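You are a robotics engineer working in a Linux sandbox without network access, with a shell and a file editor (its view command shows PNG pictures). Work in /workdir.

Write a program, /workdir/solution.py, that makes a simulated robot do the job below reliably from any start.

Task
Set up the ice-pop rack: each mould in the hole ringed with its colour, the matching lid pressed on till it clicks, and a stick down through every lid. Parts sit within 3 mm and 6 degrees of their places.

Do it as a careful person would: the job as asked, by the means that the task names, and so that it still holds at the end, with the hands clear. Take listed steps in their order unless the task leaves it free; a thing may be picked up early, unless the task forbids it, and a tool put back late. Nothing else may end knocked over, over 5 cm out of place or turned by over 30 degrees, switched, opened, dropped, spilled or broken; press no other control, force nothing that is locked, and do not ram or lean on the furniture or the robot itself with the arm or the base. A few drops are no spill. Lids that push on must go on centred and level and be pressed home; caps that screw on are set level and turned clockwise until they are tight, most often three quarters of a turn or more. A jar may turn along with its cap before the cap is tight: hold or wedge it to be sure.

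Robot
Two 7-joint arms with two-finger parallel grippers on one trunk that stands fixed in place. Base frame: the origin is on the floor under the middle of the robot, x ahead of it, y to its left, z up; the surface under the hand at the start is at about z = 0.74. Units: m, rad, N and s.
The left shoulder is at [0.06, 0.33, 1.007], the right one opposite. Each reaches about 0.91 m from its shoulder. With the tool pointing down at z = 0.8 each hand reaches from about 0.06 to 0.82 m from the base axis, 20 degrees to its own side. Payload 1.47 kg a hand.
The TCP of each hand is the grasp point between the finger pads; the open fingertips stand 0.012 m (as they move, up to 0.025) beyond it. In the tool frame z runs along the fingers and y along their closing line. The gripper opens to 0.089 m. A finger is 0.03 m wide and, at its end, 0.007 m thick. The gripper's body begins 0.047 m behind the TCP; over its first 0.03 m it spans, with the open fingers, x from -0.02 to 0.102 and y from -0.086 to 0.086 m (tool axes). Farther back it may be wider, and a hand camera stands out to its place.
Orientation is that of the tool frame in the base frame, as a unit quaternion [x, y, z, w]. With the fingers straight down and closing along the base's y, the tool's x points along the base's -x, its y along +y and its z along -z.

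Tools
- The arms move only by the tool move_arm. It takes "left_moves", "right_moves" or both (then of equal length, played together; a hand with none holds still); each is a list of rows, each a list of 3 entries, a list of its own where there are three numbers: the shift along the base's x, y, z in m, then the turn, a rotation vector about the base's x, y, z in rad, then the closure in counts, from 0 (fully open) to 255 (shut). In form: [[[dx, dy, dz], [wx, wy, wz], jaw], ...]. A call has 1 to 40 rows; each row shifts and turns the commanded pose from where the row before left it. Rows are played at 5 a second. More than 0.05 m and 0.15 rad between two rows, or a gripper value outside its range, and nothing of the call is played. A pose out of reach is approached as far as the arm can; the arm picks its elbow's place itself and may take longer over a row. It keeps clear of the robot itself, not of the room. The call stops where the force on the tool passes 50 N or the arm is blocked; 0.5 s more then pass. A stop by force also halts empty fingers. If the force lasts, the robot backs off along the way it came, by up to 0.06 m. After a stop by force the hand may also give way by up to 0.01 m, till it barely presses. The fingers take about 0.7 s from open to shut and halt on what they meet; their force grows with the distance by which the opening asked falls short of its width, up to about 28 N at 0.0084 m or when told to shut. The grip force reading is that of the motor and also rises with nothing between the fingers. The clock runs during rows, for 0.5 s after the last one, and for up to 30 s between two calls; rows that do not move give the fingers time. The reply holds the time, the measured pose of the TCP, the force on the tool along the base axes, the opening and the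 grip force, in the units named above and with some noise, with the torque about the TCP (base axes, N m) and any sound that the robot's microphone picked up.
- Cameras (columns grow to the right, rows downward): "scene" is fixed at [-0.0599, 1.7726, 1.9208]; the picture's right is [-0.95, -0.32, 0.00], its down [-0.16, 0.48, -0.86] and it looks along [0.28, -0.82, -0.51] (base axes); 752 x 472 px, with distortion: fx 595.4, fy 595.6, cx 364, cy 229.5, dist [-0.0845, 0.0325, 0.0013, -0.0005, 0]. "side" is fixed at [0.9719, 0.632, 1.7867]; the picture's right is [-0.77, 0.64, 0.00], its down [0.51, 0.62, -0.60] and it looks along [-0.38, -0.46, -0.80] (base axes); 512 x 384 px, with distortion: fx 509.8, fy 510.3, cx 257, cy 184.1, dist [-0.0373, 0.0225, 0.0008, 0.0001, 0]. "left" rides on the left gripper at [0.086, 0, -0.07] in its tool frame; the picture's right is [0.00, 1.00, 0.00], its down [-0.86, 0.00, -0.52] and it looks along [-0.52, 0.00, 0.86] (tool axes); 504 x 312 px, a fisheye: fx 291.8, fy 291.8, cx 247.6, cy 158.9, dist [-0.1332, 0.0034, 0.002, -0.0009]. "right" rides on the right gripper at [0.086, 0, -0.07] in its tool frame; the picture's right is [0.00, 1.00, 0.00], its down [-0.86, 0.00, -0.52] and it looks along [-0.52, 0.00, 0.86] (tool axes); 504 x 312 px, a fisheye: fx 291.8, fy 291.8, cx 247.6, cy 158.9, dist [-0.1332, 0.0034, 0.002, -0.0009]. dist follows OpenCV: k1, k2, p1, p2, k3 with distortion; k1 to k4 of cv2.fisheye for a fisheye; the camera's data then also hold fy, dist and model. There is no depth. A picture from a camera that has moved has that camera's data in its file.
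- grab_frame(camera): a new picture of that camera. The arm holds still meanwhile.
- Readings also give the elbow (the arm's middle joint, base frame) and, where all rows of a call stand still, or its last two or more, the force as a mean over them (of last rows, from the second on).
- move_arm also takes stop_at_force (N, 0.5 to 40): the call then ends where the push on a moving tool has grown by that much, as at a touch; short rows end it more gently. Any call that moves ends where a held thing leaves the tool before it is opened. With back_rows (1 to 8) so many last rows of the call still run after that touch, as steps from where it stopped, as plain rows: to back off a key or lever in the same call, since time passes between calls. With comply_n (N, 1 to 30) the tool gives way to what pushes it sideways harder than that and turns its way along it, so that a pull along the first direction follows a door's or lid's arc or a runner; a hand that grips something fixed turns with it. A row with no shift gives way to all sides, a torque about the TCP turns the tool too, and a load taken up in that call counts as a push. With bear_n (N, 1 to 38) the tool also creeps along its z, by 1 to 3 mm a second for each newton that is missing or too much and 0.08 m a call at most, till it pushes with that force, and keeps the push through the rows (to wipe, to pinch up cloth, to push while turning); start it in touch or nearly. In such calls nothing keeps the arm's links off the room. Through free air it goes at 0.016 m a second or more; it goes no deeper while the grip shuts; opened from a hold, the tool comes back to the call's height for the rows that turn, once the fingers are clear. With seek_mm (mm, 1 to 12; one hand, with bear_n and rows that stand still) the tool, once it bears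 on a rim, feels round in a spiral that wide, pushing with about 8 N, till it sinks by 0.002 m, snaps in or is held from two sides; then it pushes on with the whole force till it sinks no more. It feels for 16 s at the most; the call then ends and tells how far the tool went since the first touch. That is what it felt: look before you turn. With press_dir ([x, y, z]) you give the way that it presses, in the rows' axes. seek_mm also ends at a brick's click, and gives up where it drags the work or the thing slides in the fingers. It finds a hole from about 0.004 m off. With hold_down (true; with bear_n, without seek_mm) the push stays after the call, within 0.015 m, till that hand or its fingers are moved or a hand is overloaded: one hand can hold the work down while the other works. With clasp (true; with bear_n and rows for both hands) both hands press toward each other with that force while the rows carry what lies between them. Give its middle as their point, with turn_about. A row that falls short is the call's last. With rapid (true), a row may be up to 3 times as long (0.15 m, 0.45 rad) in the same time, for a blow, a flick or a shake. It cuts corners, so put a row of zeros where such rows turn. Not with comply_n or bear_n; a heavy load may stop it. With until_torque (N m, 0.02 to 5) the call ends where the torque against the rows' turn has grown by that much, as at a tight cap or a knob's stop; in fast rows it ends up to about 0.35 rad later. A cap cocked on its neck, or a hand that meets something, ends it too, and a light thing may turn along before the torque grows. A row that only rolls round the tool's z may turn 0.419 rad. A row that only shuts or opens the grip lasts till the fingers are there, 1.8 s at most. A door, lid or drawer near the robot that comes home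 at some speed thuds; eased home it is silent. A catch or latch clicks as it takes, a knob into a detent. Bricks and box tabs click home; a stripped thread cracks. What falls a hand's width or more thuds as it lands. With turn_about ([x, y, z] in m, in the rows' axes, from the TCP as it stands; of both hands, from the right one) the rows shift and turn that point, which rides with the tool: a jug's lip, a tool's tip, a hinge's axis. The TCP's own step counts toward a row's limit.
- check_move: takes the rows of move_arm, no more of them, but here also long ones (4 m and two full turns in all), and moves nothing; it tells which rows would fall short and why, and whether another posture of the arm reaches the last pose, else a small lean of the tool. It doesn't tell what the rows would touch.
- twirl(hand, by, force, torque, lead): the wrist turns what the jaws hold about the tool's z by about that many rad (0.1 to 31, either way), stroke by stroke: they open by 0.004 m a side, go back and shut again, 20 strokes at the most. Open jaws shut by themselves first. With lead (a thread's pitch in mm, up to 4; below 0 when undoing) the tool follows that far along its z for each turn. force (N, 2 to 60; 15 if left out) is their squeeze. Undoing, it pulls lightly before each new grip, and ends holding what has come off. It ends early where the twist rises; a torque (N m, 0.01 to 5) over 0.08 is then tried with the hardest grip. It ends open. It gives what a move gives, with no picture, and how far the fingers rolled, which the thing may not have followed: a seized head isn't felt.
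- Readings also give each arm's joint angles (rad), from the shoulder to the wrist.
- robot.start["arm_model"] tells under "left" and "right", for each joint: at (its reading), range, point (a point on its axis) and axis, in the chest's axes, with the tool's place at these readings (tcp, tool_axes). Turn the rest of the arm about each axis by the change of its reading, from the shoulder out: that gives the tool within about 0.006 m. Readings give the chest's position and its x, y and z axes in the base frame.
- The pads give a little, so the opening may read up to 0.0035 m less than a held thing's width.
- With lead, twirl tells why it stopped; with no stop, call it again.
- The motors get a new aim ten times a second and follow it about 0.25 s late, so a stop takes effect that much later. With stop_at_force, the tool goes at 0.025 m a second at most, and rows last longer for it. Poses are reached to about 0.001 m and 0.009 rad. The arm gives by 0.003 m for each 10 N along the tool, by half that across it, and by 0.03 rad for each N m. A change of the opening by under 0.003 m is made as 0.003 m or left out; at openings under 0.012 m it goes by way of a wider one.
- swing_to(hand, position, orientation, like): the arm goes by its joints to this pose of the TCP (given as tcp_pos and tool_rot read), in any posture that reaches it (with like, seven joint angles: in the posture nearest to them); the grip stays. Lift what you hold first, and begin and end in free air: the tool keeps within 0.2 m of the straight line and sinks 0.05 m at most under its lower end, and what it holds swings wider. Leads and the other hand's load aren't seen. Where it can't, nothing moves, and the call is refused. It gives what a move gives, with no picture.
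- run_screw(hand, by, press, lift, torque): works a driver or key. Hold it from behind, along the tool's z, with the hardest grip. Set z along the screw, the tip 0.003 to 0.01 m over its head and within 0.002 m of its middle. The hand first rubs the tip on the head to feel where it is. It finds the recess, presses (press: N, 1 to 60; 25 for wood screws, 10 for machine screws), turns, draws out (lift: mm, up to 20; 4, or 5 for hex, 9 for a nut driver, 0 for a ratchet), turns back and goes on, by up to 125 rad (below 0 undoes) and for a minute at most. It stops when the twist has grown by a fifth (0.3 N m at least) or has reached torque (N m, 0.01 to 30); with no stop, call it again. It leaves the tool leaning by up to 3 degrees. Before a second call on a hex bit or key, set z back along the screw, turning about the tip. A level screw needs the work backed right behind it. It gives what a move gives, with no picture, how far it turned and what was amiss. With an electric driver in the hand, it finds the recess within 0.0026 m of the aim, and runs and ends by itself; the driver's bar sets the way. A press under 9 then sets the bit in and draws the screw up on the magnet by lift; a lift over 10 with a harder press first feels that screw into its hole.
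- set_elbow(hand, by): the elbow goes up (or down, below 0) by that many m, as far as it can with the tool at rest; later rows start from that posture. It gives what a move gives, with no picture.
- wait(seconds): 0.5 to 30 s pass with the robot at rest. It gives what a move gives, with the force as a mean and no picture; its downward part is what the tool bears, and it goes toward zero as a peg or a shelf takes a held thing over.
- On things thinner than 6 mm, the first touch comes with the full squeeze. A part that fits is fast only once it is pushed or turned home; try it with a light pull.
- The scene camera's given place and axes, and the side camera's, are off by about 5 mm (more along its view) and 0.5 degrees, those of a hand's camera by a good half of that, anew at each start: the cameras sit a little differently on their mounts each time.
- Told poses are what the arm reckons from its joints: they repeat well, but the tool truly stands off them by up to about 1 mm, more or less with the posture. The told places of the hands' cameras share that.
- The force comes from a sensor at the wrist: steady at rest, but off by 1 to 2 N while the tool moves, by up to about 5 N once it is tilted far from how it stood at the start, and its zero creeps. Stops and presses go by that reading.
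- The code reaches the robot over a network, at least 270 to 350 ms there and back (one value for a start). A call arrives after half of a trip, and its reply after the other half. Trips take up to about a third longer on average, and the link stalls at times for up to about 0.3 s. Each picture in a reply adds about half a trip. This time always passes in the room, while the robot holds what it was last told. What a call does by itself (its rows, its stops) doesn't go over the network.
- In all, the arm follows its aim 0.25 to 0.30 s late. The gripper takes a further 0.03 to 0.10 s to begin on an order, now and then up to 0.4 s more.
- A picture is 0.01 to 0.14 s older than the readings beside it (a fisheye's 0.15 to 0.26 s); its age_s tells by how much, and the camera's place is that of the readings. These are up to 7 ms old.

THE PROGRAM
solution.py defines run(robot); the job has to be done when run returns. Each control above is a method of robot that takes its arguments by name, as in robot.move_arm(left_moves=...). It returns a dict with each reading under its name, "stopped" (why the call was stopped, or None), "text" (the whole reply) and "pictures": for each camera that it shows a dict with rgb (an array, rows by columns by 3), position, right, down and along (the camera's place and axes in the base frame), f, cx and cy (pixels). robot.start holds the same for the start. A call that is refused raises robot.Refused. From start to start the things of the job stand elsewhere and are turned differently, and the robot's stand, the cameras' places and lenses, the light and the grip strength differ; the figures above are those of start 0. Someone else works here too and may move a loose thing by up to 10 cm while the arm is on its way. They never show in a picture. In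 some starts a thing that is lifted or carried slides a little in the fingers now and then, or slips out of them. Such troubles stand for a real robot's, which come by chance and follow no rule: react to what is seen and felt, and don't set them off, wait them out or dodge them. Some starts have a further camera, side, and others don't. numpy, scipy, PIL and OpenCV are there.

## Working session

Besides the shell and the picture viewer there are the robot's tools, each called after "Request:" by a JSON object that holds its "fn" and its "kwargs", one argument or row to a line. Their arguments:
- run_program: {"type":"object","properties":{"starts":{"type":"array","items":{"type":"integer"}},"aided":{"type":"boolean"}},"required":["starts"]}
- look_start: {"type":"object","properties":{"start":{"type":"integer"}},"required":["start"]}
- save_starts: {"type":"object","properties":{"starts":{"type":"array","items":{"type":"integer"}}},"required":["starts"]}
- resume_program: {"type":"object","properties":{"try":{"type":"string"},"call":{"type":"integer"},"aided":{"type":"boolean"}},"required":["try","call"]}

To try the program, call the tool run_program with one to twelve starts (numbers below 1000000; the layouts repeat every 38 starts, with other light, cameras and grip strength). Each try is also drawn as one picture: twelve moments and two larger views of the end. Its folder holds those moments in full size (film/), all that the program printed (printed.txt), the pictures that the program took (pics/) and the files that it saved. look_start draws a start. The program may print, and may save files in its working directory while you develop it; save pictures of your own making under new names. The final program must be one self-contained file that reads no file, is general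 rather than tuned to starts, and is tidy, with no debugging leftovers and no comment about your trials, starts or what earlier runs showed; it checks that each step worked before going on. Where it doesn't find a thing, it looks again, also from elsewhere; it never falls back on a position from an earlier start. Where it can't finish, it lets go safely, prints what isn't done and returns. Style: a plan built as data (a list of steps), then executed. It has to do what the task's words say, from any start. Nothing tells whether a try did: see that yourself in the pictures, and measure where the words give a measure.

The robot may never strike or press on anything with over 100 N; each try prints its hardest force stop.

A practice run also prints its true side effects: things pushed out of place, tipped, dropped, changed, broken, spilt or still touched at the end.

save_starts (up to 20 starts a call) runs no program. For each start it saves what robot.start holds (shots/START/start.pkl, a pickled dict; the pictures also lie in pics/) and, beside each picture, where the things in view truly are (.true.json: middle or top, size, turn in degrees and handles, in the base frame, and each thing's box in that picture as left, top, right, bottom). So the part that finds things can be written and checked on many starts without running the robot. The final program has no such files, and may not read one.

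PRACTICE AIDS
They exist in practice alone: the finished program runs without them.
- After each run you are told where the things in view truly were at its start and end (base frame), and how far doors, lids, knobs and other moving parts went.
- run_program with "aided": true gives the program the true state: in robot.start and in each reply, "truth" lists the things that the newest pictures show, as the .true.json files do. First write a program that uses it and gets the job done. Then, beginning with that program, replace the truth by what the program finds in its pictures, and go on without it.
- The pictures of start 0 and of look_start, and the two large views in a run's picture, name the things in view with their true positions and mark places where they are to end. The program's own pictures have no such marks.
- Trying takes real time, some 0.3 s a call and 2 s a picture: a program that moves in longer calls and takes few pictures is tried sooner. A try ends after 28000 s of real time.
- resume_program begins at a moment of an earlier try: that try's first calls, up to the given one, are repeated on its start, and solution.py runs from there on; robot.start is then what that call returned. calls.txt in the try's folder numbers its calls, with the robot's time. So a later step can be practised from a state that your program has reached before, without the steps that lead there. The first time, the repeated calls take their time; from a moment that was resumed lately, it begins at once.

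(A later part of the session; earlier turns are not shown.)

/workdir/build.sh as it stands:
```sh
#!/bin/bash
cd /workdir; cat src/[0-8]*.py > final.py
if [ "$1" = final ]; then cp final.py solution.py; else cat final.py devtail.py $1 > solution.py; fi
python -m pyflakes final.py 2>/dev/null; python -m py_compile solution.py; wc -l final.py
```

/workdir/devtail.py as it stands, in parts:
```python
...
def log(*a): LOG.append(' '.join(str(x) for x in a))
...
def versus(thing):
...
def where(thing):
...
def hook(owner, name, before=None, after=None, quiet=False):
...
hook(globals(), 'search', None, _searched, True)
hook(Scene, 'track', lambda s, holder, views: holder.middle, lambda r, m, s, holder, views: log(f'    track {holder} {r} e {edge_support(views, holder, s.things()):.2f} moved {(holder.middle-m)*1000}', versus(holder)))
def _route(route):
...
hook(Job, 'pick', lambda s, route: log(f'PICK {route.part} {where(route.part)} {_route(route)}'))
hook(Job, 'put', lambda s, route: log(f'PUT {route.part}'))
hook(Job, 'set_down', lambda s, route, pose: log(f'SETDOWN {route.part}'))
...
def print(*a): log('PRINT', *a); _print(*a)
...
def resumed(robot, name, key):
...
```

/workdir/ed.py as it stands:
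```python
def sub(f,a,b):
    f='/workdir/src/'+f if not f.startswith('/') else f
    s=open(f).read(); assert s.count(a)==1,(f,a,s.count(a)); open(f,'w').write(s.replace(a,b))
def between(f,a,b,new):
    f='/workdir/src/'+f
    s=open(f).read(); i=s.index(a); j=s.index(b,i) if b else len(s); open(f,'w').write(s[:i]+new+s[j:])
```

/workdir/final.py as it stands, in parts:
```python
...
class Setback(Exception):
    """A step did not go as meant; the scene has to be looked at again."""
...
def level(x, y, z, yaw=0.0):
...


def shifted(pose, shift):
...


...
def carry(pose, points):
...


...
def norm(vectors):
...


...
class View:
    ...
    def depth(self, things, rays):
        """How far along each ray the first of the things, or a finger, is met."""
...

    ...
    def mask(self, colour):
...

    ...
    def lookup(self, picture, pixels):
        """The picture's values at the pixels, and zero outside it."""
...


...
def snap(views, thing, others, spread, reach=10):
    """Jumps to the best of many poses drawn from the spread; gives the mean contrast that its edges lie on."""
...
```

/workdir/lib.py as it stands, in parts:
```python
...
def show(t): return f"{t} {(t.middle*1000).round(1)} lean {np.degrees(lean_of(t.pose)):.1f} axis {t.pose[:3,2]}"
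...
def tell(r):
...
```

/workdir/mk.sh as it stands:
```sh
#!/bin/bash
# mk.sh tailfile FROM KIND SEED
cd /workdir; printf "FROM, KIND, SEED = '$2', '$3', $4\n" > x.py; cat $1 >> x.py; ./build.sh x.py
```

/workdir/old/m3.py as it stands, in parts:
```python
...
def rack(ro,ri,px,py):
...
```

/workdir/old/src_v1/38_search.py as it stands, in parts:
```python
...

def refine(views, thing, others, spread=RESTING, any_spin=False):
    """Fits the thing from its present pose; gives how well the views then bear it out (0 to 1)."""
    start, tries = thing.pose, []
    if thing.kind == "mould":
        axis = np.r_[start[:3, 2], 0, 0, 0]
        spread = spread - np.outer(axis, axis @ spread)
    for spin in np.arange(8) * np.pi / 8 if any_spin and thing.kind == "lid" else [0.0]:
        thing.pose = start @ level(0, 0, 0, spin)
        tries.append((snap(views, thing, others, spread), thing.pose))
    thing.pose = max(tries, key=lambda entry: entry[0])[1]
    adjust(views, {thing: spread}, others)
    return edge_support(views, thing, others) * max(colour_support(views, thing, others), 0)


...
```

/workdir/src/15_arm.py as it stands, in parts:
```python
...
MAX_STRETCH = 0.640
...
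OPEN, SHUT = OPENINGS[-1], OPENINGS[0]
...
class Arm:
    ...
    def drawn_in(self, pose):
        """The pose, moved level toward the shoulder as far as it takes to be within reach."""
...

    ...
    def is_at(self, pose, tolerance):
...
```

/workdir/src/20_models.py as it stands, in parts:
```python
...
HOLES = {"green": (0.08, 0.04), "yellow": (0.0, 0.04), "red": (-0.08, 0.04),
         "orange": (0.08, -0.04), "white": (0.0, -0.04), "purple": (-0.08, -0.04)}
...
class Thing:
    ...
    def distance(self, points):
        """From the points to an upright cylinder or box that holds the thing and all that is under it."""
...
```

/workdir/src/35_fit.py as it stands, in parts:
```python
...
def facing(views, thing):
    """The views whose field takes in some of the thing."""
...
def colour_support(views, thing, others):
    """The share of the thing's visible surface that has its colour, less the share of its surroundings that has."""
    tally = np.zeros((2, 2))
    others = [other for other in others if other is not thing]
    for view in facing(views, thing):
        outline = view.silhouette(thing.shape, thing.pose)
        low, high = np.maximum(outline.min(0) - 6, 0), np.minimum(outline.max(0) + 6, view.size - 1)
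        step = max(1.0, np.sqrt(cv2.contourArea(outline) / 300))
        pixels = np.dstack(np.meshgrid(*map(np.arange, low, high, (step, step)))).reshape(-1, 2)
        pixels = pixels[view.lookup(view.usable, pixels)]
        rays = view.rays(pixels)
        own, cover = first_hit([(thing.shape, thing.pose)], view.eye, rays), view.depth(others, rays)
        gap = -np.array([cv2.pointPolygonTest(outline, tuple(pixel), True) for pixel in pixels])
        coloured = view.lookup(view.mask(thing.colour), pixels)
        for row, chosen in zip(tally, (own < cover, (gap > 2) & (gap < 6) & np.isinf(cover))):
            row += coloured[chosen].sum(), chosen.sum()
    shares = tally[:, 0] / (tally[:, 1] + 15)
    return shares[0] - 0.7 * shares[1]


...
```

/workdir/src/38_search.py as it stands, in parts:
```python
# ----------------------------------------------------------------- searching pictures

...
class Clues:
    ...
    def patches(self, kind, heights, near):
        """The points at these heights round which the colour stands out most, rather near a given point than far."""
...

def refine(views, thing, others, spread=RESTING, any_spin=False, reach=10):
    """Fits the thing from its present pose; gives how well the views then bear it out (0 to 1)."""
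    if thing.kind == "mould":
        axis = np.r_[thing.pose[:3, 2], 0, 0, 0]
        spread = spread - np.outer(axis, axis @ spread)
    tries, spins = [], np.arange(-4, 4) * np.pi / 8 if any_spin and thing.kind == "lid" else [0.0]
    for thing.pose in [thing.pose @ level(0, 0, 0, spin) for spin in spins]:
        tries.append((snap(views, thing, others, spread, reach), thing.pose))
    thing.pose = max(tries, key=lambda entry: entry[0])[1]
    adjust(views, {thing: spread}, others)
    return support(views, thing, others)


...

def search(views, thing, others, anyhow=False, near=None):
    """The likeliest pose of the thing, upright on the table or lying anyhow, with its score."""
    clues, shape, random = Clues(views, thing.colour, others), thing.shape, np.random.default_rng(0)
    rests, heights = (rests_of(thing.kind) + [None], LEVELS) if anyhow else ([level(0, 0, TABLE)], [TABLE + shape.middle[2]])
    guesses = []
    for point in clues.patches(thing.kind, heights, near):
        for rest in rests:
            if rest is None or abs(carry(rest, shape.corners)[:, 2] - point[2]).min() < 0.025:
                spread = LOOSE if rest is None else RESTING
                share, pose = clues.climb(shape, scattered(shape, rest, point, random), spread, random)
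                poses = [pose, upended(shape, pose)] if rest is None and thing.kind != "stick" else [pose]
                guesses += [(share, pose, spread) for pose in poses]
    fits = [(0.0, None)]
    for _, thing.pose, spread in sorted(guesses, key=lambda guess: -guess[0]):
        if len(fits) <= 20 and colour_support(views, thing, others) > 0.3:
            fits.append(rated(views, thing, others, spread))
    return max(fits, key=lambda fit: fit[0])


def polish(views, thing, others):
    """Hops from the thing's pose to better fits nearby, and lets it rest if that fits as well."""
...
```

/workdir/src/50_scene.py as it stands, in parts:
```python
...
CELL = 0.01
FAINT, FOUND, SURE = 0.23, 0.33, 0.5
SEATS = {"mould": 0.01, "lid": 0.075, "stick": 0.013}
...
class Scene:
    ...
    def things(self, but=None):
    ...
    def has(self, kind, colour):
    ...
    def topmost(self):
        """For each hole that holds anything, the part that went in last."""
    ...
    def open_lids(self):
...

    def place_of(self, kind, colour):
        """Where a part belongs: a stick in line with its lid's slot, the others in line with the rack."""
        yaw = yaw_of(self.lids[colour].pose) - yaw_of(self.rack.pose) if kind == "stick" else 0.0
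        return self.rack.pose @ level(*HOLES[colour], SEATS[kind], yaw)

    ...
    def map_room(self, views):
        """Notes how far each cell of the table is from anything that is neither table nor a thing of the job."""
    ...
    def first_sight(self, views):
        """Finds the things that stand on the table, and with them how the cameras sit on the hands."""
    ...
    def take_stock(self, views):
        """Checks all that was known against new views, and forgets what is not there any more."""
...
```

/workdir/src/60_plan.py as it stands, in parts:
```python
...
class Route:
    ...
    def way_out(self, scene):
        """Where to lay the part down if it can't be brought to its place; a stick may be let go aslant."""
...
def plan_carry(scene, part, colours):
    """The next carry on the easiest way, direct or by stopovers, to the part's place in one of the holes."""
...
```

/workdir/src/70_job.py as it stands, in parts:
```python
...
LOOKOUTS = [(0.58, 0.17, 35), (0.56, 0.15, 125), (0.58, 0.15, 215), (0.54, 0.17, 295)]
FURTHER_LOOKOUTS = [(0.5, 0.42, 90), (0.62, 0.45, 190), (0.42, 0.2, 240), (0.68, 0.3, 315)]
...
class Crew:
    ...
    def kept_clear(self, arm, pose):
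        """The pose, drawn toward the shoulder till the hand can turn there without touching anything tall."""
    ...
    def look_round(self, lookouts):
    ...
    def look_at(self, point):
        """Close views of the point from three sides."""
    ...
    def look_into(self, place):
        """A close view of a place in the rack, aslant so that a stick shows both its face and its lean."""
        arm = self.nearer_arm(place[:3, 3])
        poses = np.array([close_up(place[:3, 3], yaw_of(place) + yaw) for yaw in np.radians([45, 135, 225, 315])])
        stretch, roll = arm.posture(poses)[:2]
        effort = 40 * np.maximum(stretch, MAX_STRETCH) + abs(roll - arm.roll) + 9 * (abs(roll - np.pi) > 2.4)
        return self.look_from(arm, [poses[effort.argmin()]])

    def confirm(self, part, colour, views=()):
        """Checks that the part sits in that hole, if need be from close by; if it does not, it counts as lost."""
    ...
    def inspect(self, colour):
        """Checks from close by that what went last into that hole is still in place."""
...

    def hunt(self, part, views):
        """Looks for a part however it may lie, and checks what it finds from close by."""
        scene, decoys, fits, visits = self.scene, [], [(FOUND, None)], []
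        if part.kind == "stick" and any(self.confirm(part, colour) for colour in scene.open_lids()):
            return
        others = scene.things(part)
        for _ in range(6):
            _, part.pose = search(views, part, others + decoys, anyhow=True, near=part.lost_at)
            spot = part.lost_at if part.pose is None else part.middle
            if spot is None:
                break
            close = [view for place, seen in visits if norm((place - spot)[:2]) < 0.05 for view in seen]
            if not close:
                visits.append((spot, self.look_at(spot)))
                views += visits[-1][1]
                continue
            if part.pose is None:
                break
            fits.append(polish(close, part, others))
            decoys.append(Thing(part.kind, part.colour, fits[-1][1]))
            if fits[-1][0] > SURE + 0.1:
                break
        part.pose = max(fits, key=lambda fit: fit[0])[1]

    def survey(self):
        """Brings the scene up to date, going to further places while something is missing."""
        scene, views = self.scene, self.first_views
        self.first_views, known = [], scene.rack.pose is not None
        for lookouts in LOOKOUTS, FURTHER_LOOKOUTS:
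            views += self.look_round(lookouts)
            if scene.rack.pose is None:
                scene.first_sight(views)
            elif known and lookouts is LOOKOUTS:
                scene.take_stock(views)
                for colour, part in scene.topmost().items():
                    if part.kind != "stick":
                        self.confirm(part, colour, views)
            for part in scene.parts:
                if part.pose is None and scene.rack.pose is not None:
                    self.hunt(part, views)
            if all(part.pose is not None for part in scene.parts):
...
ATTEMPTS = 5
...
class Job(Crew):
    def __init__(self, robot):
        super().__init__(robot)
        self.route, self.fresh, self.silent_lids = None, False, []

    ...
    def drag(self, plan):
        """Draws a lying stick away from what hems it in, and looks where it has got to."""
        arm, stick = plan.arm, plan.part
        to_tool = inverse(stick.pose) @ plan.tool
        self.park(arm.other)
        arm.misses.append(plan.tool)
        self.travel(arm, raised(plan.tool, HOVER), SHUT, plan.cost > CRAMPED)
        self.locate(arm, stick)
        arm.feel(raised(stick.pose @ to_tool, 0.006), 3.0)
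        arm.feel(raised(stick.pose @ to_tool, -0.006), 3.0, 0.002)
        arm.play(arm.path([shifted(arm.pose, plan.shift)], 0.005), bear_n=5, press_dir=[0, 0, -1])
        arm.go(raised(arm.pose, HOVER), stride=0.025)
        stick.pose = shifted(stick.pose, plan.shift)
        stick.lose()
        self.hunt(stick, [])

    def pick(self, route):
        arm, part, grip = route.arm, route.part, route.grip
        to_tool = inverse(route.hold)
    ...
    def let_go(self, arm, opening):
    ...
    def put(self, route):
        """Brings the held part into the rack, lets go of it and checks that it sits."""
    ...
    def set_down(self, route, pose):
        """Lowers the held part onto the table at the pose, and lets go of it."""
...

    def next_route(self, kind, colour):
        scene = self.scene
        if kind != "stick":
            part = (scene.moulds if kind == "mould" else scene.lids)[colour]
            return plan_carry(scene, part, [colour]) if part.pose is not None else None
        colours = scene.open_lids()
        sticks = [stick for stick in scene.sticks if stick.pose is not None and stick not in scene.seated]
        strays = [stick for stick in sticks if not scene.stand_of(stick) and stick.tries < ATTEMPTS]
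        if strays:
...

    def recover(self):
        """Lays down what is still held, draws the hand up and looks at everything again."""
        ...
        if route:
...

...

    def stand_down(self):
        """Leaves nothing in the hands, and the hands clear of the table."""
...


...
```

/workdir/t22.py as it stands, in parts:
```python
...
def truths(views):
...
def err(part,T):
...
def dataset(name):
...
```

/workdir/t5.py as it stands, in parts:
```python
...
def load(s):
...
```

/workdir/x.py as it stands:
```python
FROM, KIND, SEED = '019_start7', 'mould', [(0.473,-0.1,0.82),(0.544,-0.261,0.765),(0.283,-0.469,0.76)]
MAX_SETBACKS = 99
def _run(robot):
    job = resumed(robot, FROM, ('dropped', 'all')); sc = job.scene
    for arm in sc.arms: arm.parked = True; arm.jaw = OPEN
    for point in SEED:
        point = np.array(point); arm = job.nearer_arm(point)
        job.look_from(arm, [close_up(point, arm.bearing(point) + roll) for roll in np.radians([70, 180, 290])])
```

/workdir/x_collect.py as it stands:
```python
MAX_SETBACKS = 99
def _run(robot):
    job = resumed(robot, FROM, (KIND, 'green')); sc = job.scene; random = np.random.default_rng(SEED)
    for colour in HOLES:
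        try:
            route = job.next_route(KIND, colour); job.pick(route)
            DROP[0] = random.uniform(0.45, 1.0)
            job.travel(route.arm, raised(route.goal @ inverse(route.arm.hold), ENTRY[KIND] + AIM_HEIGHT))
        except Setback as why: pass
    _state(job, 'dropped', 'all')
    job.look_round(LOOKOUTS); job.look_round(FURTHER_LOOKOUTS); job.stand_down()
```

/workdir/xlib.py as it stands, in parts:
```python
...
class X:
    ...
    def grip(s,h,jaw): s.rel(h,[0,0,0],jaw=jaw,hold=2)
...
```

```bash
cd /workdir; cat > e.py <<'EOF'
from ed import *
sub('38_search.py','''    tries, spins = [], np.arange(-4, 4) * np.pi / 8 if any_spin and thing.kind == "lid" else [0.0]
    for thing.pose in [thing.pose @ level(0, 0, 0, spin) for spin in spins]:
        tries.append((snap(views, thing, others, spread, reach), thing.pose))
''','''    pose, tries = thing.pose, []
    for spin in np.arange(-4, 4) * np.pi / 8 if any_spin and thing.kind == "lid" else [0.0]:
        thing.pose = pose @ level(0, 0, 0, spin)
        tries.append((snap(views, thing, others, spread) - 0.01 * abs(spin), thing.pose))
''')
sub('38_search.py','any_spin=False, reach=10):','any_spin=False):')
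between('70_job.py','    def hunt(','# -----------------------------------------------------------------','''    def hunt(self, part, views):
        """Looks for a part however it may lie, first where it was lost, and checks each find from close by."""
        scene, spot = self.scene, part.lost_at
        for colour in scene.open_lids() if part.kind == "stick" and spot is not None else ():
            near = norm((scene.lids[colour].middle - spot)[:2]) < 0.07
            if near and self.confirm(part, colour) and self.confirm(part, colour):
                return
        others, decoys, visits, fits = scene.things(part), [], [], [(FOUND, None)]
        for _ in range(6):
            if spot is not None:
                visits.append((spot, self.look_at(spot)))
                views += visits[-1][1]
            _, part.pose = search(views, part, others + decoys, anyhow=True)
            if part.pose is None:
                break
            close = [view for place, seen in visits if norm((place - part.middle)[:2]) < 0.06 for view in seen]
            spot = None if close else part.middle
            if close:
                fits.append(polish(close, part, others))
                decoys.append(Thing(part.kind, part.colour, fits[-1][1]))
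                if fits[-1][0] > BEYOND_DOUBT:
                    break
        part.pose = max(fits, key=lambda fit: fit[0])[1]

    def survey(self):
        """Brings the scene up to date, going to further places while something is missing."""
        scene, views, self.first_views = self.scene, self.first_views, []
        for lookouts in LOOKOUTS, FURTHER_LOOKOUTS:
            views += self.look_round(lookouts)
            if scene.rack.pose is None:
                scene.first_sight(views)
            elif lookouts is LOOKOUTS:
                scene.take_stock(views)
            for part in scene.parts:
                if part.pose is None and scene.rack.pose is not None:
                    self.hunt(part, views)
            for colour, part in scene.topmost().items():
                if part.kind != "stick" and not scene.covered(part) and not self.confirm(part, colour, views):
                    self.hunt(part, views)
            if all(part.pose is not None for part in scene.parts):
                break
        if scene.rack.pose is None:
            raise Setback("the rack is nowhere to be seen")
        scene.map_room(views)


''')
sub('38_search.py','def search(views, thing, others, anyhow=False, near=None):','def search(views, thing, others, anyhow=False):')
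sub('38_search.py','clues.patches(thing.kind, heights, near)','clues.patches(thing.kind, heights, thing.lost_at)')
sub('50_scene.py','FAINT, FOUND, SURE = 0.23, 0.33, 0.5','FAINT, FOUND, SURE, BEYOND_DOUBT = 0.23, 0.33, 0.5, 0.6')
sub('50_scene.py','''    def place_of(''','''    def covered(self, part):
        """Whether a loose part lies on or against the seated one."""
        loose = [other for other in self.things() if other in self.parts and other not in self.seated]
        return any(part.distance(carry(other.pose, other.shape.points)).min() < 0.005 for other in loose)

    def place_of(''')
sub('70_job.py','''        """A close view of a place in the rack, aslant so that a stick shows both its face and its lean."""''',
'''        """A close view of a place in the rack from a new side, aslant so that a stick shows its face and its lean."""''')
sub('70_job.py','''        effort = 40 * np.maximum(stretch, MAX_STRETCH) + abs(roll - arm.roll) + 9 * (abs(roll - np.pi) > 2.4)
''','''        effort = 40 * np.maximum(stretch, MAX_STRETCH) + abs(roll - arm.roll) + 9 * (abs(roll - np.pi) > 2.4)
        effort += [9 * arm.is_at(arm.drawn_in(self.kept_clear(arm, pose)), 0.005) for pose in poses]
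''')
sub('70_job.py','''        self.hunt(stick, [])
''','''        self.hunt(stick, [])
        if stick.pose is None:
            raise Setback(f"the {stick} is not where it was drawn to")
''')
between('70_job.py','    def recover(','    def stand_down(','''    def carry_out(self, plan):
        if isinstance(plan, Drag):
            self.drag(plan)
            return
        self.pick(plan)
        if plan.colour:
            self.put(plan)
        else:
            self.set_down(plan, plan.goal)

    def recover(self, plan):
        """Lays down what is still held, draws the hand up and looks at everything again."""
        if plan:
            plan.part.tries += 1
        if isinstance(plan, Route):
            with contextlib.suppress(Setback):
                if plan.arm.load:
                    self.set_down(plan, plan.way_out(self.scene))
            self.let_go(plan.arm, max(plan.grip.opening, min(plan.arm.opening + 0.01, OPEN)))
        self.survey()
        self.fresh = True

    def fit(self, kind, colour):
        """Works on one step of the plan till it is done, or has gone wrong too often."""
        scene, setbacks = self.scene, 0
        below = {"lid": "mould", "stick": "lid"}.get(kind)
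        for _ in range(3 * ATTEMPTS):
            if scene.has(kind, colour) or below and not scene.has(below, colour) or setbacks == ATTEMPTS:
                return
            plan = None
            try:
                plan = self.next_plan(kind, colour)
                if plan is None:
                    return
                self.carry_out(plan)
                self.fresh = False
            except Setback as why:
                print(f"{colour} {kind}: {why}; looking again")
                setbacks += 1
                self.recover(plan)

''')
sub('70_job.py','def next_route(','def next_plan(')
sub('70_job.py','self.route, self.fresh, self.silent_lids = None, False, []','self.fresh, self.silent_lids = False, []')
sub('/workdir/x_collect.py','next_route','next_plan')
sub('/workdir/devtail.py',"hook(Job, 'put',","hook(Job, 'drag', lambda s, d: log(f'DRAG {d.part} {where(d.part)} by {d.arm.side} shift {d.shift*1000} cost {d.cost:.1f} lean {np.degrees(np.arccos(-d.tool[2,2].clip(-1,1))):.0f}'))\nhook(Job, 'put',")
sub('/workdir/devtail.py',"hook(Scene, 'track',","def _polished(r, memo, views, thing, *a, **k):\n    keep, thing.pose = thing.pose, r[1]; log(f'    polish {thing} {r[0]:.2f} {where(thing)}', versus(thing)); thing.pose = keep\nhook(globals(), 'polish', None, _polished, True)\nhook(Scene, 'track',")
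EOF
python e.py; ./build.sh
cat > t25.py <<'EOF'
from t22 import *
# planner on the really dropped parts (true poses from far-view fits)
def tell2(r): return f"drag {r.arm.side[0]} {(r.shift*1000).round()} cost {r.cost:.0f} lean {np.degrees(np.arccos(-r.tool[2,2].clip(-1,1))):.0f}" if isinstance(r,Drag) else tell(r)+f' w{r.grip.width}'
def do(sc,part,colours):
    out=[]
    for leg in range(6):
        try: r=plan_carry(sc,part,colours)
        except Setback as e: return ', '.join(out)+'FAIL'
        out.append(tell2(r))
        if isinstance(r,Drag): part.pose=shifted(part.pose,r.shift); continue
        part.pose=r.goal
        if r.colour:
            sc.seated[part]=r.colour
            if part.kind=='stick': part.pose=sc.place_of('stick',r.colour)
            break
    return ', '.join(out)
if __name__=='__main__':
  for name in sys.argv[1:]:
    sc,V,views=dataset(name); T=truths(V); print(name)
    lost=[p for p in sc.parts if p.pose is None]
    for p,pose in zip(sc.parts,pickle.load(open(f'v/found_{name}.pkl','rb'))):
        if p.pose is None: p.pose=pose
    for p in lost:
        if p.pose is None: continue
        t=time.time(); a=show(p)+err(p,T)
        print('  ',a,'\n       ',do(sc,p,sc.open_lids() if p.kind=='stick' else [p.colour]),'%.0fs'%(time.time()-t),flush=True)
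EOF
ls v/found*; (python t25.py 016_start7 017_start7 > o1.txt 2>&1 &  python t25.py 018_start7 019_start7 > o2.txt 2>&1; wait); cat o1.txt o2.txt
```

```text
1853 final.py
v/found_013_start2:127.pkl
v/found_015_start6:148.pkl
v/found_015_start6:201.pkl
v/found_016_start7.pkl
v/found_017_start7.pkl
v/found_018_start7.pkl
v/found_019_start7.pkl
016_start7
   wood stick [ 609.  -198.5  742.2] lean 90.1 axis [ 0.21  0.98 -0.  ]err [-0.  -0.5  1.2] truetilt 90 
        drag r [100.   0.   0.] cost 2 lean 0, r-45>+45s:10 w0.01 12s
   wood stick [556.5  72.7 742.7] lean 90.2 axis [-0.99 -0.11 -0.  ]err [-0.5  0.7  1.7] truetilt 90 
        l+36>-54s:10 w0.01 5s
   wood stick [553.8 -21.5 741.2] lean 89.8 axis [-0.92 -0.38  0.  ]err [-0.2 -0.5  0.2] truetilt 90 
        r+0>+0s@90:6 w0.01, r-45>+45s:10 w0.01 11s
   wood stick [509.3  25.2 742. ] lean 90.0 axis [0.95 0.32 0.  ]err [0.3 0.2 1. ] truetilt 90 
        l+36>-54s:10 w0.01 5s
   wood stick [ 599.  -233.   743.7] lean 90.2 axis [-0.13 -0.99 -0.  ]err [-10.  -35.    2.7] truetilt 90 
        r-45>+45s:12 w0.002 5s
   wood stick [ 603.5 -239.   744.5] lean 90.3 axis [-0.2  -0.98 -0.  ]err [ -5.5 -41.    3.5] truetilt 90 
        r-45>+45s:10 w0.002 5s
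017_start7
   wood stick [ 612.6 -258.6  742.1] lean 89.8 axis [-0.66  0.75  0.  ]err [-0.4  0.4  1.1] truetilt 90 
        drag r [87. 50.  0.] cost 0 lean 0, r-36>+54s:11 w0.01 11s
   wood stick [578.7  31.1 742.1] lean 90.0 axis [-0.91 -0.42 -0.  ]err [-0.3  0.1  1.1] truetilt 90 
        drag l [  0. 100.   0.] cost 1 lean 14, l+36>-54s:10 w0.01 11s
   wood stick [606.3  -9.7 742.9] lean 90.0 axis [ 0.61 -0.79 -0.  ]err [-0.7  0.3  0.9] truetilt 89 
        r+36>-54s:10 w0.01 5s
   wood stick [ 501.6 -209.3  803.4] lean 89.7 axis [ 0.24 -0.97  0.01]err [-0.4 -0.3  2.4] truetilt 90 
        r+45>-45:7 w0.01 5s
018_start7
   green lid [ 648.6 -104.3  750.2] lean 0.1 axis [-0.  0.  1.]err [-0.4 -0.3  1.2] truetilt 0 
        l-9>-9:1 w0.0535 0s
   red lid [422.  -40.9 826.8] lean 50.1 axis [0.44 0.63 0.64]err [2.  3.1 3.8] truetilt 34 
        l+12>-45:5 w0.0535 0s
   orange lid [ 628.3 -361.5  749.5] lean 179.7 axis [-0. -0. -1.] 
        r+36>-54@90:6 w0.0535, l+36>-54:5 w0.0535 3s
   white lid [264.1 323.6 760.9] lean 141.0 axis [ 0.62 -0.11 -0.78] 
        r+15>-36@90:3 w0.0535, l+36>-54@0:5 w0.0535, r-0>-0:1 w0.0535 7s
   purple lid [426.1  63.6 749.9] lean 179.8 axis [-0. -0. -1.] 
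        r+36>-54@90:6 w0.0535, l+36>-54@0:5 w0.0535, l+0>+0:1 w0.0535 8s
019_start7
   green mould [ 660.4 -176.3  763.3] lean 79.7 axis [-0.95  0.25  0.18]err [-0.6 -0.3  0.3] truetilt 80 
        r+1>+1@80:2 w0.0466, r-53>+27:4 w0.0466 3s
   yellow mould [477.  -91.3 819.5] lean 144.4 axis [-0.28  0.51 -0.81]err [4.  8.7 0.5] truetilt 69 
        r+27>-37@80:4 w0.038, l+35>-45:4 w0.0466 3s
   red mould [ 547.5 -276.4  775.4] lean 179.8 axis [ 0. -0. -1.]err [  3.5 -15.4  10.4] truetilt 85 
        r+45>-55@80:7 w0.038, l+35>-45:4 w0.0466 3s
   orange mould [ 522.5 -192.1  820.1] lean 45.6 axis [-0.43 -0.57  0.7 ]err [-0.5 -0.1  1.1] truetilt 45 
        r-28>+18:2 w0.0466 0s
   white mould [ 258.4 -472.9  763.8] lean 58.2 axis [0.62 0.58 0.53]err [-24.6  -3.9   2.8] truetilt 84 
        r+40>-18:4 w0.0466 0s
   purple mould [598.7  28.1 776.6] lean 0.1 axis [-0. -0.  1.]err [ 0.7  0.1 -0.4] truetilt 0 
        r-0>+0:1 w0.0466 0s
```

```bash
cd /workdir; cat > e.py <<'EOF'
from ed import *
sub('35_fit.py','''        coloured = view.lookup(view.mask(thing.colour), pixels)
''','''        coloured = view.lookup(view.mask(thing.colour), pixels) & np.isinf(view.depth(lookalikes, rays))
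''')
sub('35_fit.py','''    others = [other for other in others if other is not thing]
    for view in facing(views, thing):
        outline''','''    others = [other for other in others if other is not thing]
    lookalikes = [other for other in others if other.kind == thing.kind == "stick"]
    for view in facing(views, thing):
        outline''')
EOF
python e.py
cat > x_recover.py <<'EOF'
MAX_SETBACKS = 9
def _run(robot):
    job = resumed(robot, FROM, ('dropped', 'all')); sc = job.scene
    for arm in sc.arms: arm.parked = False; arm.jaw = OPEN
    for part, point in zip([p for p in sc.parts if p.pose is None], SEED): part.lost_at = np.array([*point, 0.9])
    job.survey(); job.fresh = True
    for colour in HOLES: job.fit(KIND, colour)
    for colour in HOLES: job.inspect(colour)
    job.stand_down(); print('seated', sorted(str(p) + ':' + c for p, c in sc.seated.items() if p.kind == KIND))
EOF
for r in 016 017 018 019; do grep -A4 "FORCED DROP" runs/${r}_start7/log.txt | grep -E "^  #" | awk 'NR%2==0' | sed 's/.* p\[/[/; s/ F.*//' | tr '\n' ' '; echo; done; grep -c . runs/016_start7/calls.txt; tail -3 runs/016_start7/calls.txt | cut -c1-200
```

```text
[ 581.8  -52.4 1001.6] [ 473.1  -83.5 1002.8] [ 558.8   37.5 1002.1] [ 530.9 -180.6 1002. ] [ 550.8 -234.7 1002.9] [ 459.6  -78.6 1004. ] 
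[ 612.6   -2.2 1002.1] [ 556.    -9.3 1001.6] [ 395.5  -63.7 1002.4] [ 626.7 -289.7 1002.2] [ 477.8 -180.4 1001.4] [ 372.1 -140.1 1005. ] 
[ 548.7 -106.   924.5] [395.7 -64.7 925. ] [ 579.3 -317.4  925.3] [ 453.5 -161.1  924.5] [414.5   3.1 924.8] 
[ 552.  -102.6  964.7] [473.9 -83.9 964.7] [ 470.4 -151.   963.9] [ 529.7 -177.9  968. ] [ 473.1 -227.9  964.8] 
387
385 909.9 s move_arm
386 910.2 s grab_frame
387 914.3 s move_arm
```

```bash
cd /workdir; ./mk.sh x_recover.py 016_start7 stick "[(0.582,-0.052),(0.473,-0.084),(0.559,0.038),(0.531,-0.181),(0.551,-0.235),(0.46,-0.079)]"
```

```text
1854 final.py
```

Request:
{"fn": "resume_program", "kwargs": {
  "try": "016_start7",
  "call": 387,
  "aided": true
}}

```text
start 7: the program ran to its end; ended at 3993 s after 798 calls; force stops 1, the hardest at 50 N; side effects: none; picture: runs/026_start7/film.png
truly, at the start (base frame, m): ice-pop rack middle [0.463, -0.128, 0.77], turned -14.0 degrees; red ice-pop mould middle [0.595, -0.296, 0.777], turned -99.0 degrees; lolly stick middle [0.722, 0.173, 0.807], turned -90.0 degrees; yellow ice-pop mould middle [0.472, 0.083, 0.777], turned -179.0 degrees; lolly stick middle [0.722, 0.139, 0.807], turned -90.0 degrees; green ice-pop mould middle [0.678, -0.241, 0.777], turned -104.0 degrees; lolly stick middle [0.722, 0.105, 0.807], turned -90.0 degrees; purple ice-pop mould middle [0.686, 0.007, 0.777], turned 60.0 degrees; lolly stick middle [0.722, -0.363, 0.807], turned -90.0 degrees; white ice-pop mould middle [0.512, -0.361, 0.777], turned -156.0 degrees; lolly stick middle [0.722, -0.397, 0.807], turned -90.0 degrees; orange ice-pop mould middle [0.774, 0.076, 0.777], turned -107.0 degrees; lolly stick middle [0.722, -0.431, 0.807], turned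 -90.0 degrees; red slotted lid middle [0.63, 0.122, 0.749], turned 23.0 degrees; yellow slotted lid middle [0.811, -0.434, 0.749], turned -58.0 degrees; green slotted lid middle [0.744, -0.103, 0.749], turned -161.0 degrees
truly, at the end (base frame, m): ice-pop rack middle [0.463, -0.128, 0.77], turned -14.0 degrees; red ice-pop mould middle [0.397, -0.064, 0.787], turned -53.0 degrees; lolly stick middle [0.377, -0.142, 0.81], turned 166.0 degrees; yellow ice-pop mould middle [0.474, -0.084, 0.787], turned 170.0 degrees; lolly stick middle [0.552, -0.102, 0.81], turned -14.0 degrees; green ice-pop mould middle [0.552, -0.103, 0.787], turned -85.0 degrees; lolly stick middle [0.474, -0.084, 0.81], turned -11.0 degrees; purple ice-pop mould middle [0.377, -0.142, 0.787], turned 64.0 degrees; lolly stick middle [0.397, -0.064, 0.81], turned -15.0 degrees; white ice-pop mould middle [0.454, -0.161, 0.787], turned -126.0 degrees; lolly stick middle [0.531, -0.18, 0.81], turned -14.0 degrees; orange ice-pop mould middle [0.532, -0.18, 0.787], turned -144.0 degrees; lolly stick middle [0.455, -0.161, 0.81], turned 164.0 degrees; red slotted lid middle [0.397, -0.064, 0.825], turned -13.0 degrees; yellow slotted lid middle [0.474, -0.084, 0.825], turned -11.0 degrees; green slotted lid middle [0.552, -0.103, 0.825], turned 166.0 degrees
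green stick: the fingers did not close on the wood stick; looking again
yellow stick: the fingers did not close on the wood stick; looking again
yellow stick: the fingers did not close on the wood stick; looking again
yellow stick: the fingers did not close on the wood stick; looking again
yellow stick: the fingers did not close on the wood stick; looking again
yellow stick: the right arm does not get there; looking again
seated ['wood stick:green', 'wood stick:orange', 'wood stick:purple', 'wood stick:red', 'wood stick:white', 'wood stick:yellow']
```

```bash
cd /workdir; grep -n -E "^(HUNT|!!|SETDOWN|SURVEY|Traceback|PICK|DRAG|PUT)|polish|REFUSED|STOP [^t]" runs/026_start7/log.txt | cut -c1-190 | head -120
```

```text
2:SURVEY
25:HUNT wood stick
44:    polish wood stick 0.80 [ 608.7 -198.4  741.7] yaw -12.3 lean 90.1 | err [-0.3 -0.4  0.7] yaw -0.3 truetilt 90
45:HUNT wood stick
57:    polish wood stick 0.70 [ 459.4 -117.9  802. ] yaw 69.2 lean 90.0 | err [-0.6 -0.9  1. ] yaw 0.2 truetilt 90
58:HUNT wood stick
67:    polish wood stick 0.76 [556.1  72.3 743.5] yaw 96.0 lean 90.3 | err [-0.9  0.3  2.5] yaw 0.0 truetilt 90
68:HUNT wood stick
87:    polish wood stick 0.77 [554.1 -21.2 742.1] yaw -67.8 lean 90.0 | err [ 0.1 -0.2  1.1] yaw 0.2 truetilt 90
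88:HUNT wood stick
108:    polish wood stick 0.73 [508.9  24.8 742.4] yaw 108.6 lean 90.0 | err [-0.1 -0.2  1.4] yaw -0.4 truetilt 90
109:HUNT wood stick
132:    polish wood stick 0.32 [ 523.7 -180.8  809.8] yaw -163.2 lean 14.3 | err [-1.3  4.2  1.8] yaw 18.8 truetilt 14
134:    polish wood stick 0.19 [ 452.9 -168.8  791.5] yaw -56.0 lean 124.3 | err [ -7.1 -51.8  -9.5] yaw 55.0 truetilt 90
166:HUNT wood stick
190:    polish wood stick 0.14 [ 481.9 -182.6  803. ] yaw 39.9 lean 104.6 | err [-43.1   2.4  -5. ] yaw 41.9 truetilt 14
192:    polish wood stick 0.00 [519.7 -76.1 779.9] yaw 91.8 lean 74.3 | err [ 59.7  40.9 -21.1] yaw 22.8 truetilt 90
194:    polish wood stick 0.12 [ 462.7 -123.9  802.9] yaw 22.1 lean 92.6 | err [ 2.7 -6.9  1.9] yaw -46.9 truetilt 90
203:    polish wood stick 0.07 [ 455.4 -164.8  793.3] yaw -19.0 lean 100.5 | err [ -4.6 -47.8  -7.7] yaw -88.0 truetilt 90
210:SURVEYED missing ['wood stick'] seated 12 cpu 1182
211:DRAG wood stick [ 608.7 -198.4  741.7] yaw -12.3 lean 90.1 by right shift [40.  0.  0.] cost 0.0 lean 0
217:  #145 t1657.8 move r n7 {'stop_at_force': 3.0} p[ 608.7 -198.5  766.4] F[-0.6, -0.7, -0.3] w0.0 q7 45 el1.21 STOP stopped in row 5 (right hand): the force on the tool changed by as much
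221:HUNT wood stick
231:    polish wood stick 0.76 [ 639.1 -198.1  742.4] yaw -12.2 lean 90.1 | err [ 0.1 -0.1  1.4] yaw -0.2 truetilt 90
232:PICK wood stick [ 639.1 -198.1  742.4] yaw -12.2 lean 90.1 by right lean -45>+45 w 0.01 skim cost 10.5 to red
241:  #163 t1712.8 move r n15 {'stop_at_force': 2.0} p[ 628.3 -253.   768.5] F[-0.6, -1.0, -0.1] w16.5 q7 -119 el1.19 STOP stopped in row 9 (right hand): the force on the tool changed by as 
244:PUT wood stick
268:PICK wood stick [ 459.4 -117.9  802. ] yaw 69.2 lean 90.0 by left lean -9>-9 w 0.01 skim cost 87.0 to table @90
278:  #191 t1792.6 move l n15 {'stop_at_force': 2.0} p[ 424.5 -104.6  827.3] F[-0.8, -1.3, 0.6] w16.5 q7 47 el1.25 STOP stopped in row 9 (left hand): the force on the tool changed by as much
281:SETDOWN wood stick
289:  #200 t1809.6 move l n5 {'stop_at_force': 2.5} p[445.7 257.  767. ] F[-0.7, -1.7, 0.3] w10.0 q7 49 el1.29 STOP stopped in row 4 (left hand): the force on the tool changed by as much as 
292:PICK wood stick [480. 270. 741.] yaw 110.0 lean 90.0 by right lean -45>+45 w 0.01 skim cost 10.0 to white
303:  #211 t1840.0 move r n15 {'stop_at_force': 2.0} p[428.3 250.5 768.3] F[-0.9, -0.1, 0.4] w16.5 q7 99 el1.16 STOP stopped in row 8 (right hand): the force on the tool changed by as much a
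306:PUT wood stick
330:PICK wood stick [556.1  72.3 743.5] yaw 95.9 lean 90.3 by left lean +36>-54 w 0.01 skim cost 9.7 to orange
341:  #240 t1918.9 move l n14 {'stop_at_force': 2.0} p[507.2  67.7 769.4] F[-0.5, -3.0, 1.1] w16.7 q7 -55 el1.26 STOP stopped in row 10 (left hand): the force on the tool changed by as much 
342:  #241 t1920.2 move l n3  p[508.1  67.6 771.8] F[-0.3, -3.1, 0.5] w0.0 q7 -55 el1.26 STOP stopped in row 2 (left hand): the force on the tool passed its limit at 50 N (the readings are f
343:!! SETBACK the fingers did not close on the wood stick
346:SURVEY
372:HUNT wood stick
390:    polish wood stick 0.65 [567.2  43.  745. ] yaw -2.3 lean 88.3 | err [0.2 0.  3. ] yaw -0.3 truetilt 91
391:HUNT wood stick
399:    polish wood stick 0.76 [549.7  -0.9 743.3] yaw -87.0 lean 90.2 | err [-0.3  0.1  2.3] yaw 0.0 truetilt 90
400:HUNT wood stick
419:    polish wood stick 0.16 [ 477.3 -139.1  808.2] yaw 126.0 lean 86.9 | err [22.3 21.9 -1.8] yaw -38.0 truetilt 0
421:    polish wood stick 0.18 [ 525.4 -192.4  816.8] yaw 154.2 lean 15.0 | err [ 0.4 -7.4  8.8] yaw -23.8 truetilt 14
423:    polish wood stick 0.23 [ 478.2 -200.6  816. ] yaw -33.4 lean 123.7 | err [ 23.2 -39.6   6. ] yaw -17.4 truetilt 0
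425:    polish wood stick 0.15 [ 492.5 -173.7  810.4] yaw 161.5 lean 81.3 | err [-32.5  11.3   2.4] yaw -16.5 truetilt 14
449:HUNT wood stick
462:    polish wood stick 0.00 [505.9 -76.  774.7] yaw 82.5 lean 108.9 | err [-44.1 -75.   33.7] yaw -10.5 truetilt 90
472:    polish wood stick 0.33 [ 523.9 -178.4  807. ] yaw 172.1 lean 15.2 | err [-1.1  6.6 -1. ] yaw -5.9 truetilt 14
474:    polish wood stick 0.15 [ 467.6 -188.9  804.5] yaw 31.2 lean 107.8 | err [ 12.6 -27.9  -5.5] yaw 47.2 truetilt 0
479:SURVEYED missing [] seated 14 cpu 1882
480:PICK wood stick [567.2  43.  745. ] yaw -2.4 lean 88.3 by left lean +29>-63 w 0.01 skim cost 10.4 to green
491:  #339 t2353.5 move l n15 {'stop_at_force': 2.0} p[570.3  91.5 769.3] F[-0.8, -0.7, 0.4] w16.5 q7 79 el1.22 STOP stopped in row 11 (left hand): the force on the tool changed by as much a
494:PUT wood stick
522:PICK wood stick [549.7  -0.9 743.3] yaw -86.9 lean 90.2 by right lean -0>+0 w 0.01 skim cost 5.7 to table @90
531:  #368 t2424.4 move r n15 {'stop_at_force': 2.0} p[583.1   1.  765. ] F[-1.5, -0.2, -0.3] w16.7 q7 15 el1.18 STOP stopped in row 11 (right hand): the force on the tool changed by as much
533:!! SETBACK the fingers did not close on the wood stick
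536:SURVEY
562:HUNT wood stick
575:    polish wood stick 0.36 [ 523.8 -181.3  808.5] yaw 3.6 lean 14.2 | err [-1.2  3.7  0.5] yaw 5.6 truetilt 14
584:    polish wood stick 0.04 [ 478.2 -157.3  742. ] yaw -4.2 lean 91.6 | err [ 23.2   3.7 -68. ] yaw 11.8 truetilt 0
586:    polish wood stick 0.10 [ 522.4 -203.1  778.5] yaw -133.2 lean 119.1 | err [ -2.6 -18.1 -29.5] yaw 48.8 truetilt 14
588:    polish wood stick 0.00 [ 506.4 -170.9  738.3] yaw -41.0 lean 96.1 | err [-18.6  14.1 -69.7] yaw -39.0 truetilt 14
592:SURVEYED missing [] seated 15 cpu 2056
593:PICK wood stick [549.8  -0.9 743.1] yaw -86.8 lean 90.3 by left lean -0>+0 w 0.01 skim cost 5.7 to table @90
604:  #413 t2597.9 move l n14 {'stop_at_force': 2.0} p[581.8   0.6 765.3] F[-0.6, -0.9, 0.3] w16.7 q7 37 el1.19 STOP stopped in row 9 (left hand): the force on the tool changed by as much as
606:!! SETBACK the fingers did not close on the wood stick
609:SURVEY
635:HUNT wood stick
647:    polish wood stick 0.29 [ 510.9 -187.5  806.9] yaw -4.5 lean 1.9 | err [-14.1  -2.5  -1.1] yaw -2.5 truetilt 14
663:    polish wood stick 0.00 [478.2 -68.2 745.6] yaw 55.2 lean 90.2 | err [-29.8 -92.2   4.6] yaw -53.8 truetilt 90
665:    polish wood stick 0.11 [ 467.3 -191.3  802.9] yaw 112.8 lean 127.9 | err [ 12.3 -30.3  -7.1] yaw -51.2 truetilt 0
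688:HUNT wood stick
701:    polish wood stick 0.32 [ 524.4 -183.1  809.6] yaw 8.9 lean 13.9 | err [-0.6  1.9  1.6] yaw 10.9 truetilt 14
706:SURVEYED missing ['wood stick'] seated 15 cpu 2325
707:PICK wood stick [549.9  -0.9 742.8] yaw -87.2 lean 90.3 by right lean -0>+0 w 0.01 skim cost 5.9 to table @90
716:  #488 t2892.5 move r n15 {'stop_at_force': 2.0} p[556.8  -0.7 765.5] F[-1.0, 0.1, 0.3] w16.5 q7 14 el1.19 STOP stopped in row 9 (right hand): the force on the tool changed by as much as
718:!! SETBACK the fingers did not close on the wood stick
721:SURVEY
746:HUNT wood stick
767:    polish wood stick 0.23 [ 508.3 -192.1  807.2] yaw -159.9 lean 174.5 | err [-16.7  -7.1  -0.8] yaw 22.1 truetilt 14
776:    polish wood stick 0.05 [ 511.7 -212.3  792.3] yaw -139.6 lean 64.5 | err [-13.3 -27.3 -15.7] yaw 42.4 truetilt 14
778:    polish wood stick 0.00 [477.  -71.6 742.2] yaw 163.0 lean 94.8 | err [-31.  -95.6   1.2] yaw 54.0 truetilt 90
780:    polish wood stick 0.00 [491.1 -67.2 744.4] yaw 94.3 lean 81.5 | err [-58.9 -66.2   3.4] yaw 1.3 truetilt 90
801:HUNT wood stick
814:    polish wood stick 0.21 [ 530.6 -190.1  803.9] yaw 122.6 lean 24.3 | err [ 5.6 -5.1 -4.1] yaw -55.4 truetilt 14
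816:    polish wood stick 0.35 [ 524.1 -181.5  808.2] yaw 7.0 lean 14.5 | err [-0.9  3.5  0.2] yaw 9.0 truetilt 14
825:    polish wood stick 0.11 [ 460.8 -139.7  811. ] yaw 169.5 lean 99.2 | err [ 5.8 21.3  1. ] yaw 5.5 truetilt 0
827:    polish wood stick 0.09 [ 469.8 -138.5  815.1] yaw 11.7 lean 84.9 | err [14.8 22.5  5.1] yaw 27.7 truetilt 0
831:SURVEYED missing [] seated 15 cpu 2813
832:PICK wood stick [549.7  -0.9 743. ] yaw -87.5 lean 90.4 by left lean -0>+0 w 0.01 skim cost 5.7 to table @90
842:  #571 t3232.6 move l n15 {'stop_at_force': 2.0} p[562.5  -0.5 765.6] F[-0.6, -0.9, 0.6] w16.5 q7 51 el1.19 STOP stopped in row 11 (left hand): the force on the tool changed by as much a
844:!! SETBACK the fingers did not close on the wood stick
847:SURVEY
872:HUNT wood stick
880:    polish wood stick 0.63 [549.6   4.4 746.1] yaw -38.3 lean 90.1 | err [-0.4 -0.6  1.1] yaw -40.3 truetilt 90
881:HUNT wood stick
893:    polish wood stick 0.39 [ 524.7 -184.4  809.9] yaw -158.5 lean 14.1 | err [-0.3  0.6  1.9] yaw 23.5 truetilt 14
904:SURVEYED missing [] seated 15 cpu 2932
905:PICK wood stick [549.6   4.4 746.1] yaw 2.5 lean 90.1 by left lean +18>+18 w 0.002 skim cost 5.6 to table @90
915:  #619 t3437.3 move l n14 {'stop_at_force': 2.0} p[588.4   6.7 768.6] F[-1.0, -0.4, 0.1] w16.5 q7 42 el1.10 STOP stopped in row 10 (left hand): the force on the tool changed by as much a
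918:SETDOWN wood stick
924:  #626 t3452.1 move l n5 {'stop_at_force': 2.5} p[389.1 274.6 769.1] F[-0.9, -0.5, 0.0] w1.9 q7 25 el1.29 STOP stopped in row 4 (left hand): the force on the tool changed by as much as w
927:PICK wood stick [350. 260. 745.] yaw -160.4 lean 90.0 by right lean -45>+45 w 0.002 skim cost 9.1 to yellow
932:!! SETBACK the right arm does not get there
935:SURVEY
960:HUNT wood stick
970:    polish wood stick 0.63 [350.9 261.7 748.2] yaw 110.2 lean 90.0 | err [-2.1  0.7  3.2] yaw -89.8 truetilt 90
971:HUNT wood stick
991:    polish wood stick 0.22 [ 520.2 -186.   828.7] yaw 34.3 lean 14.4 | err [-4.8 -1.  20.7] yaw 36.3 truetilt 14
993:    polish wood stick 0.00 [486.4 -66.8 768.8] yaw 67.3 lean 94.9 | err [-65.6  35.2 -41.2] yaw 81.3 truetilt 0
995:    polish wood stick 0.16 [ 480.3 -188.1  791.1] yaw -45.1 lean 52.6 | err [ 25.3 -27.1 -18.9] yaw -29.1 truetilt 0
997:    polish wood stick 0.00 [508.6 -81.2 749.2] yaw 44.7 lean 87.2 | err [-43.4  20.8 -60.8] yaw 58.7 truetilt 0
999:    polish wood stick 0.13 [ 512.8 -197.7  805.4] yaw -119.5 lean 11.4 | err [-12.2 -12.7  -2.6] yaw 62.5 truetilt 14
1020:HUNT wood stick
1040:    polish wood stick 0.38 [ 525.  -185.4  809.5] yaw -1.4 lean 13.5 | err [-0.  -0.4  1.5] yaw 0.6 truetilt 14
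1044:SURVEYED missing [] seated 15 cpu 3260
1045:PICK wood stick [507.4  24.8 742.8] yaw 108.5 lean 90.1 by left lean +36>-54 w 0.01 skim cost 10.3 to yellow
```

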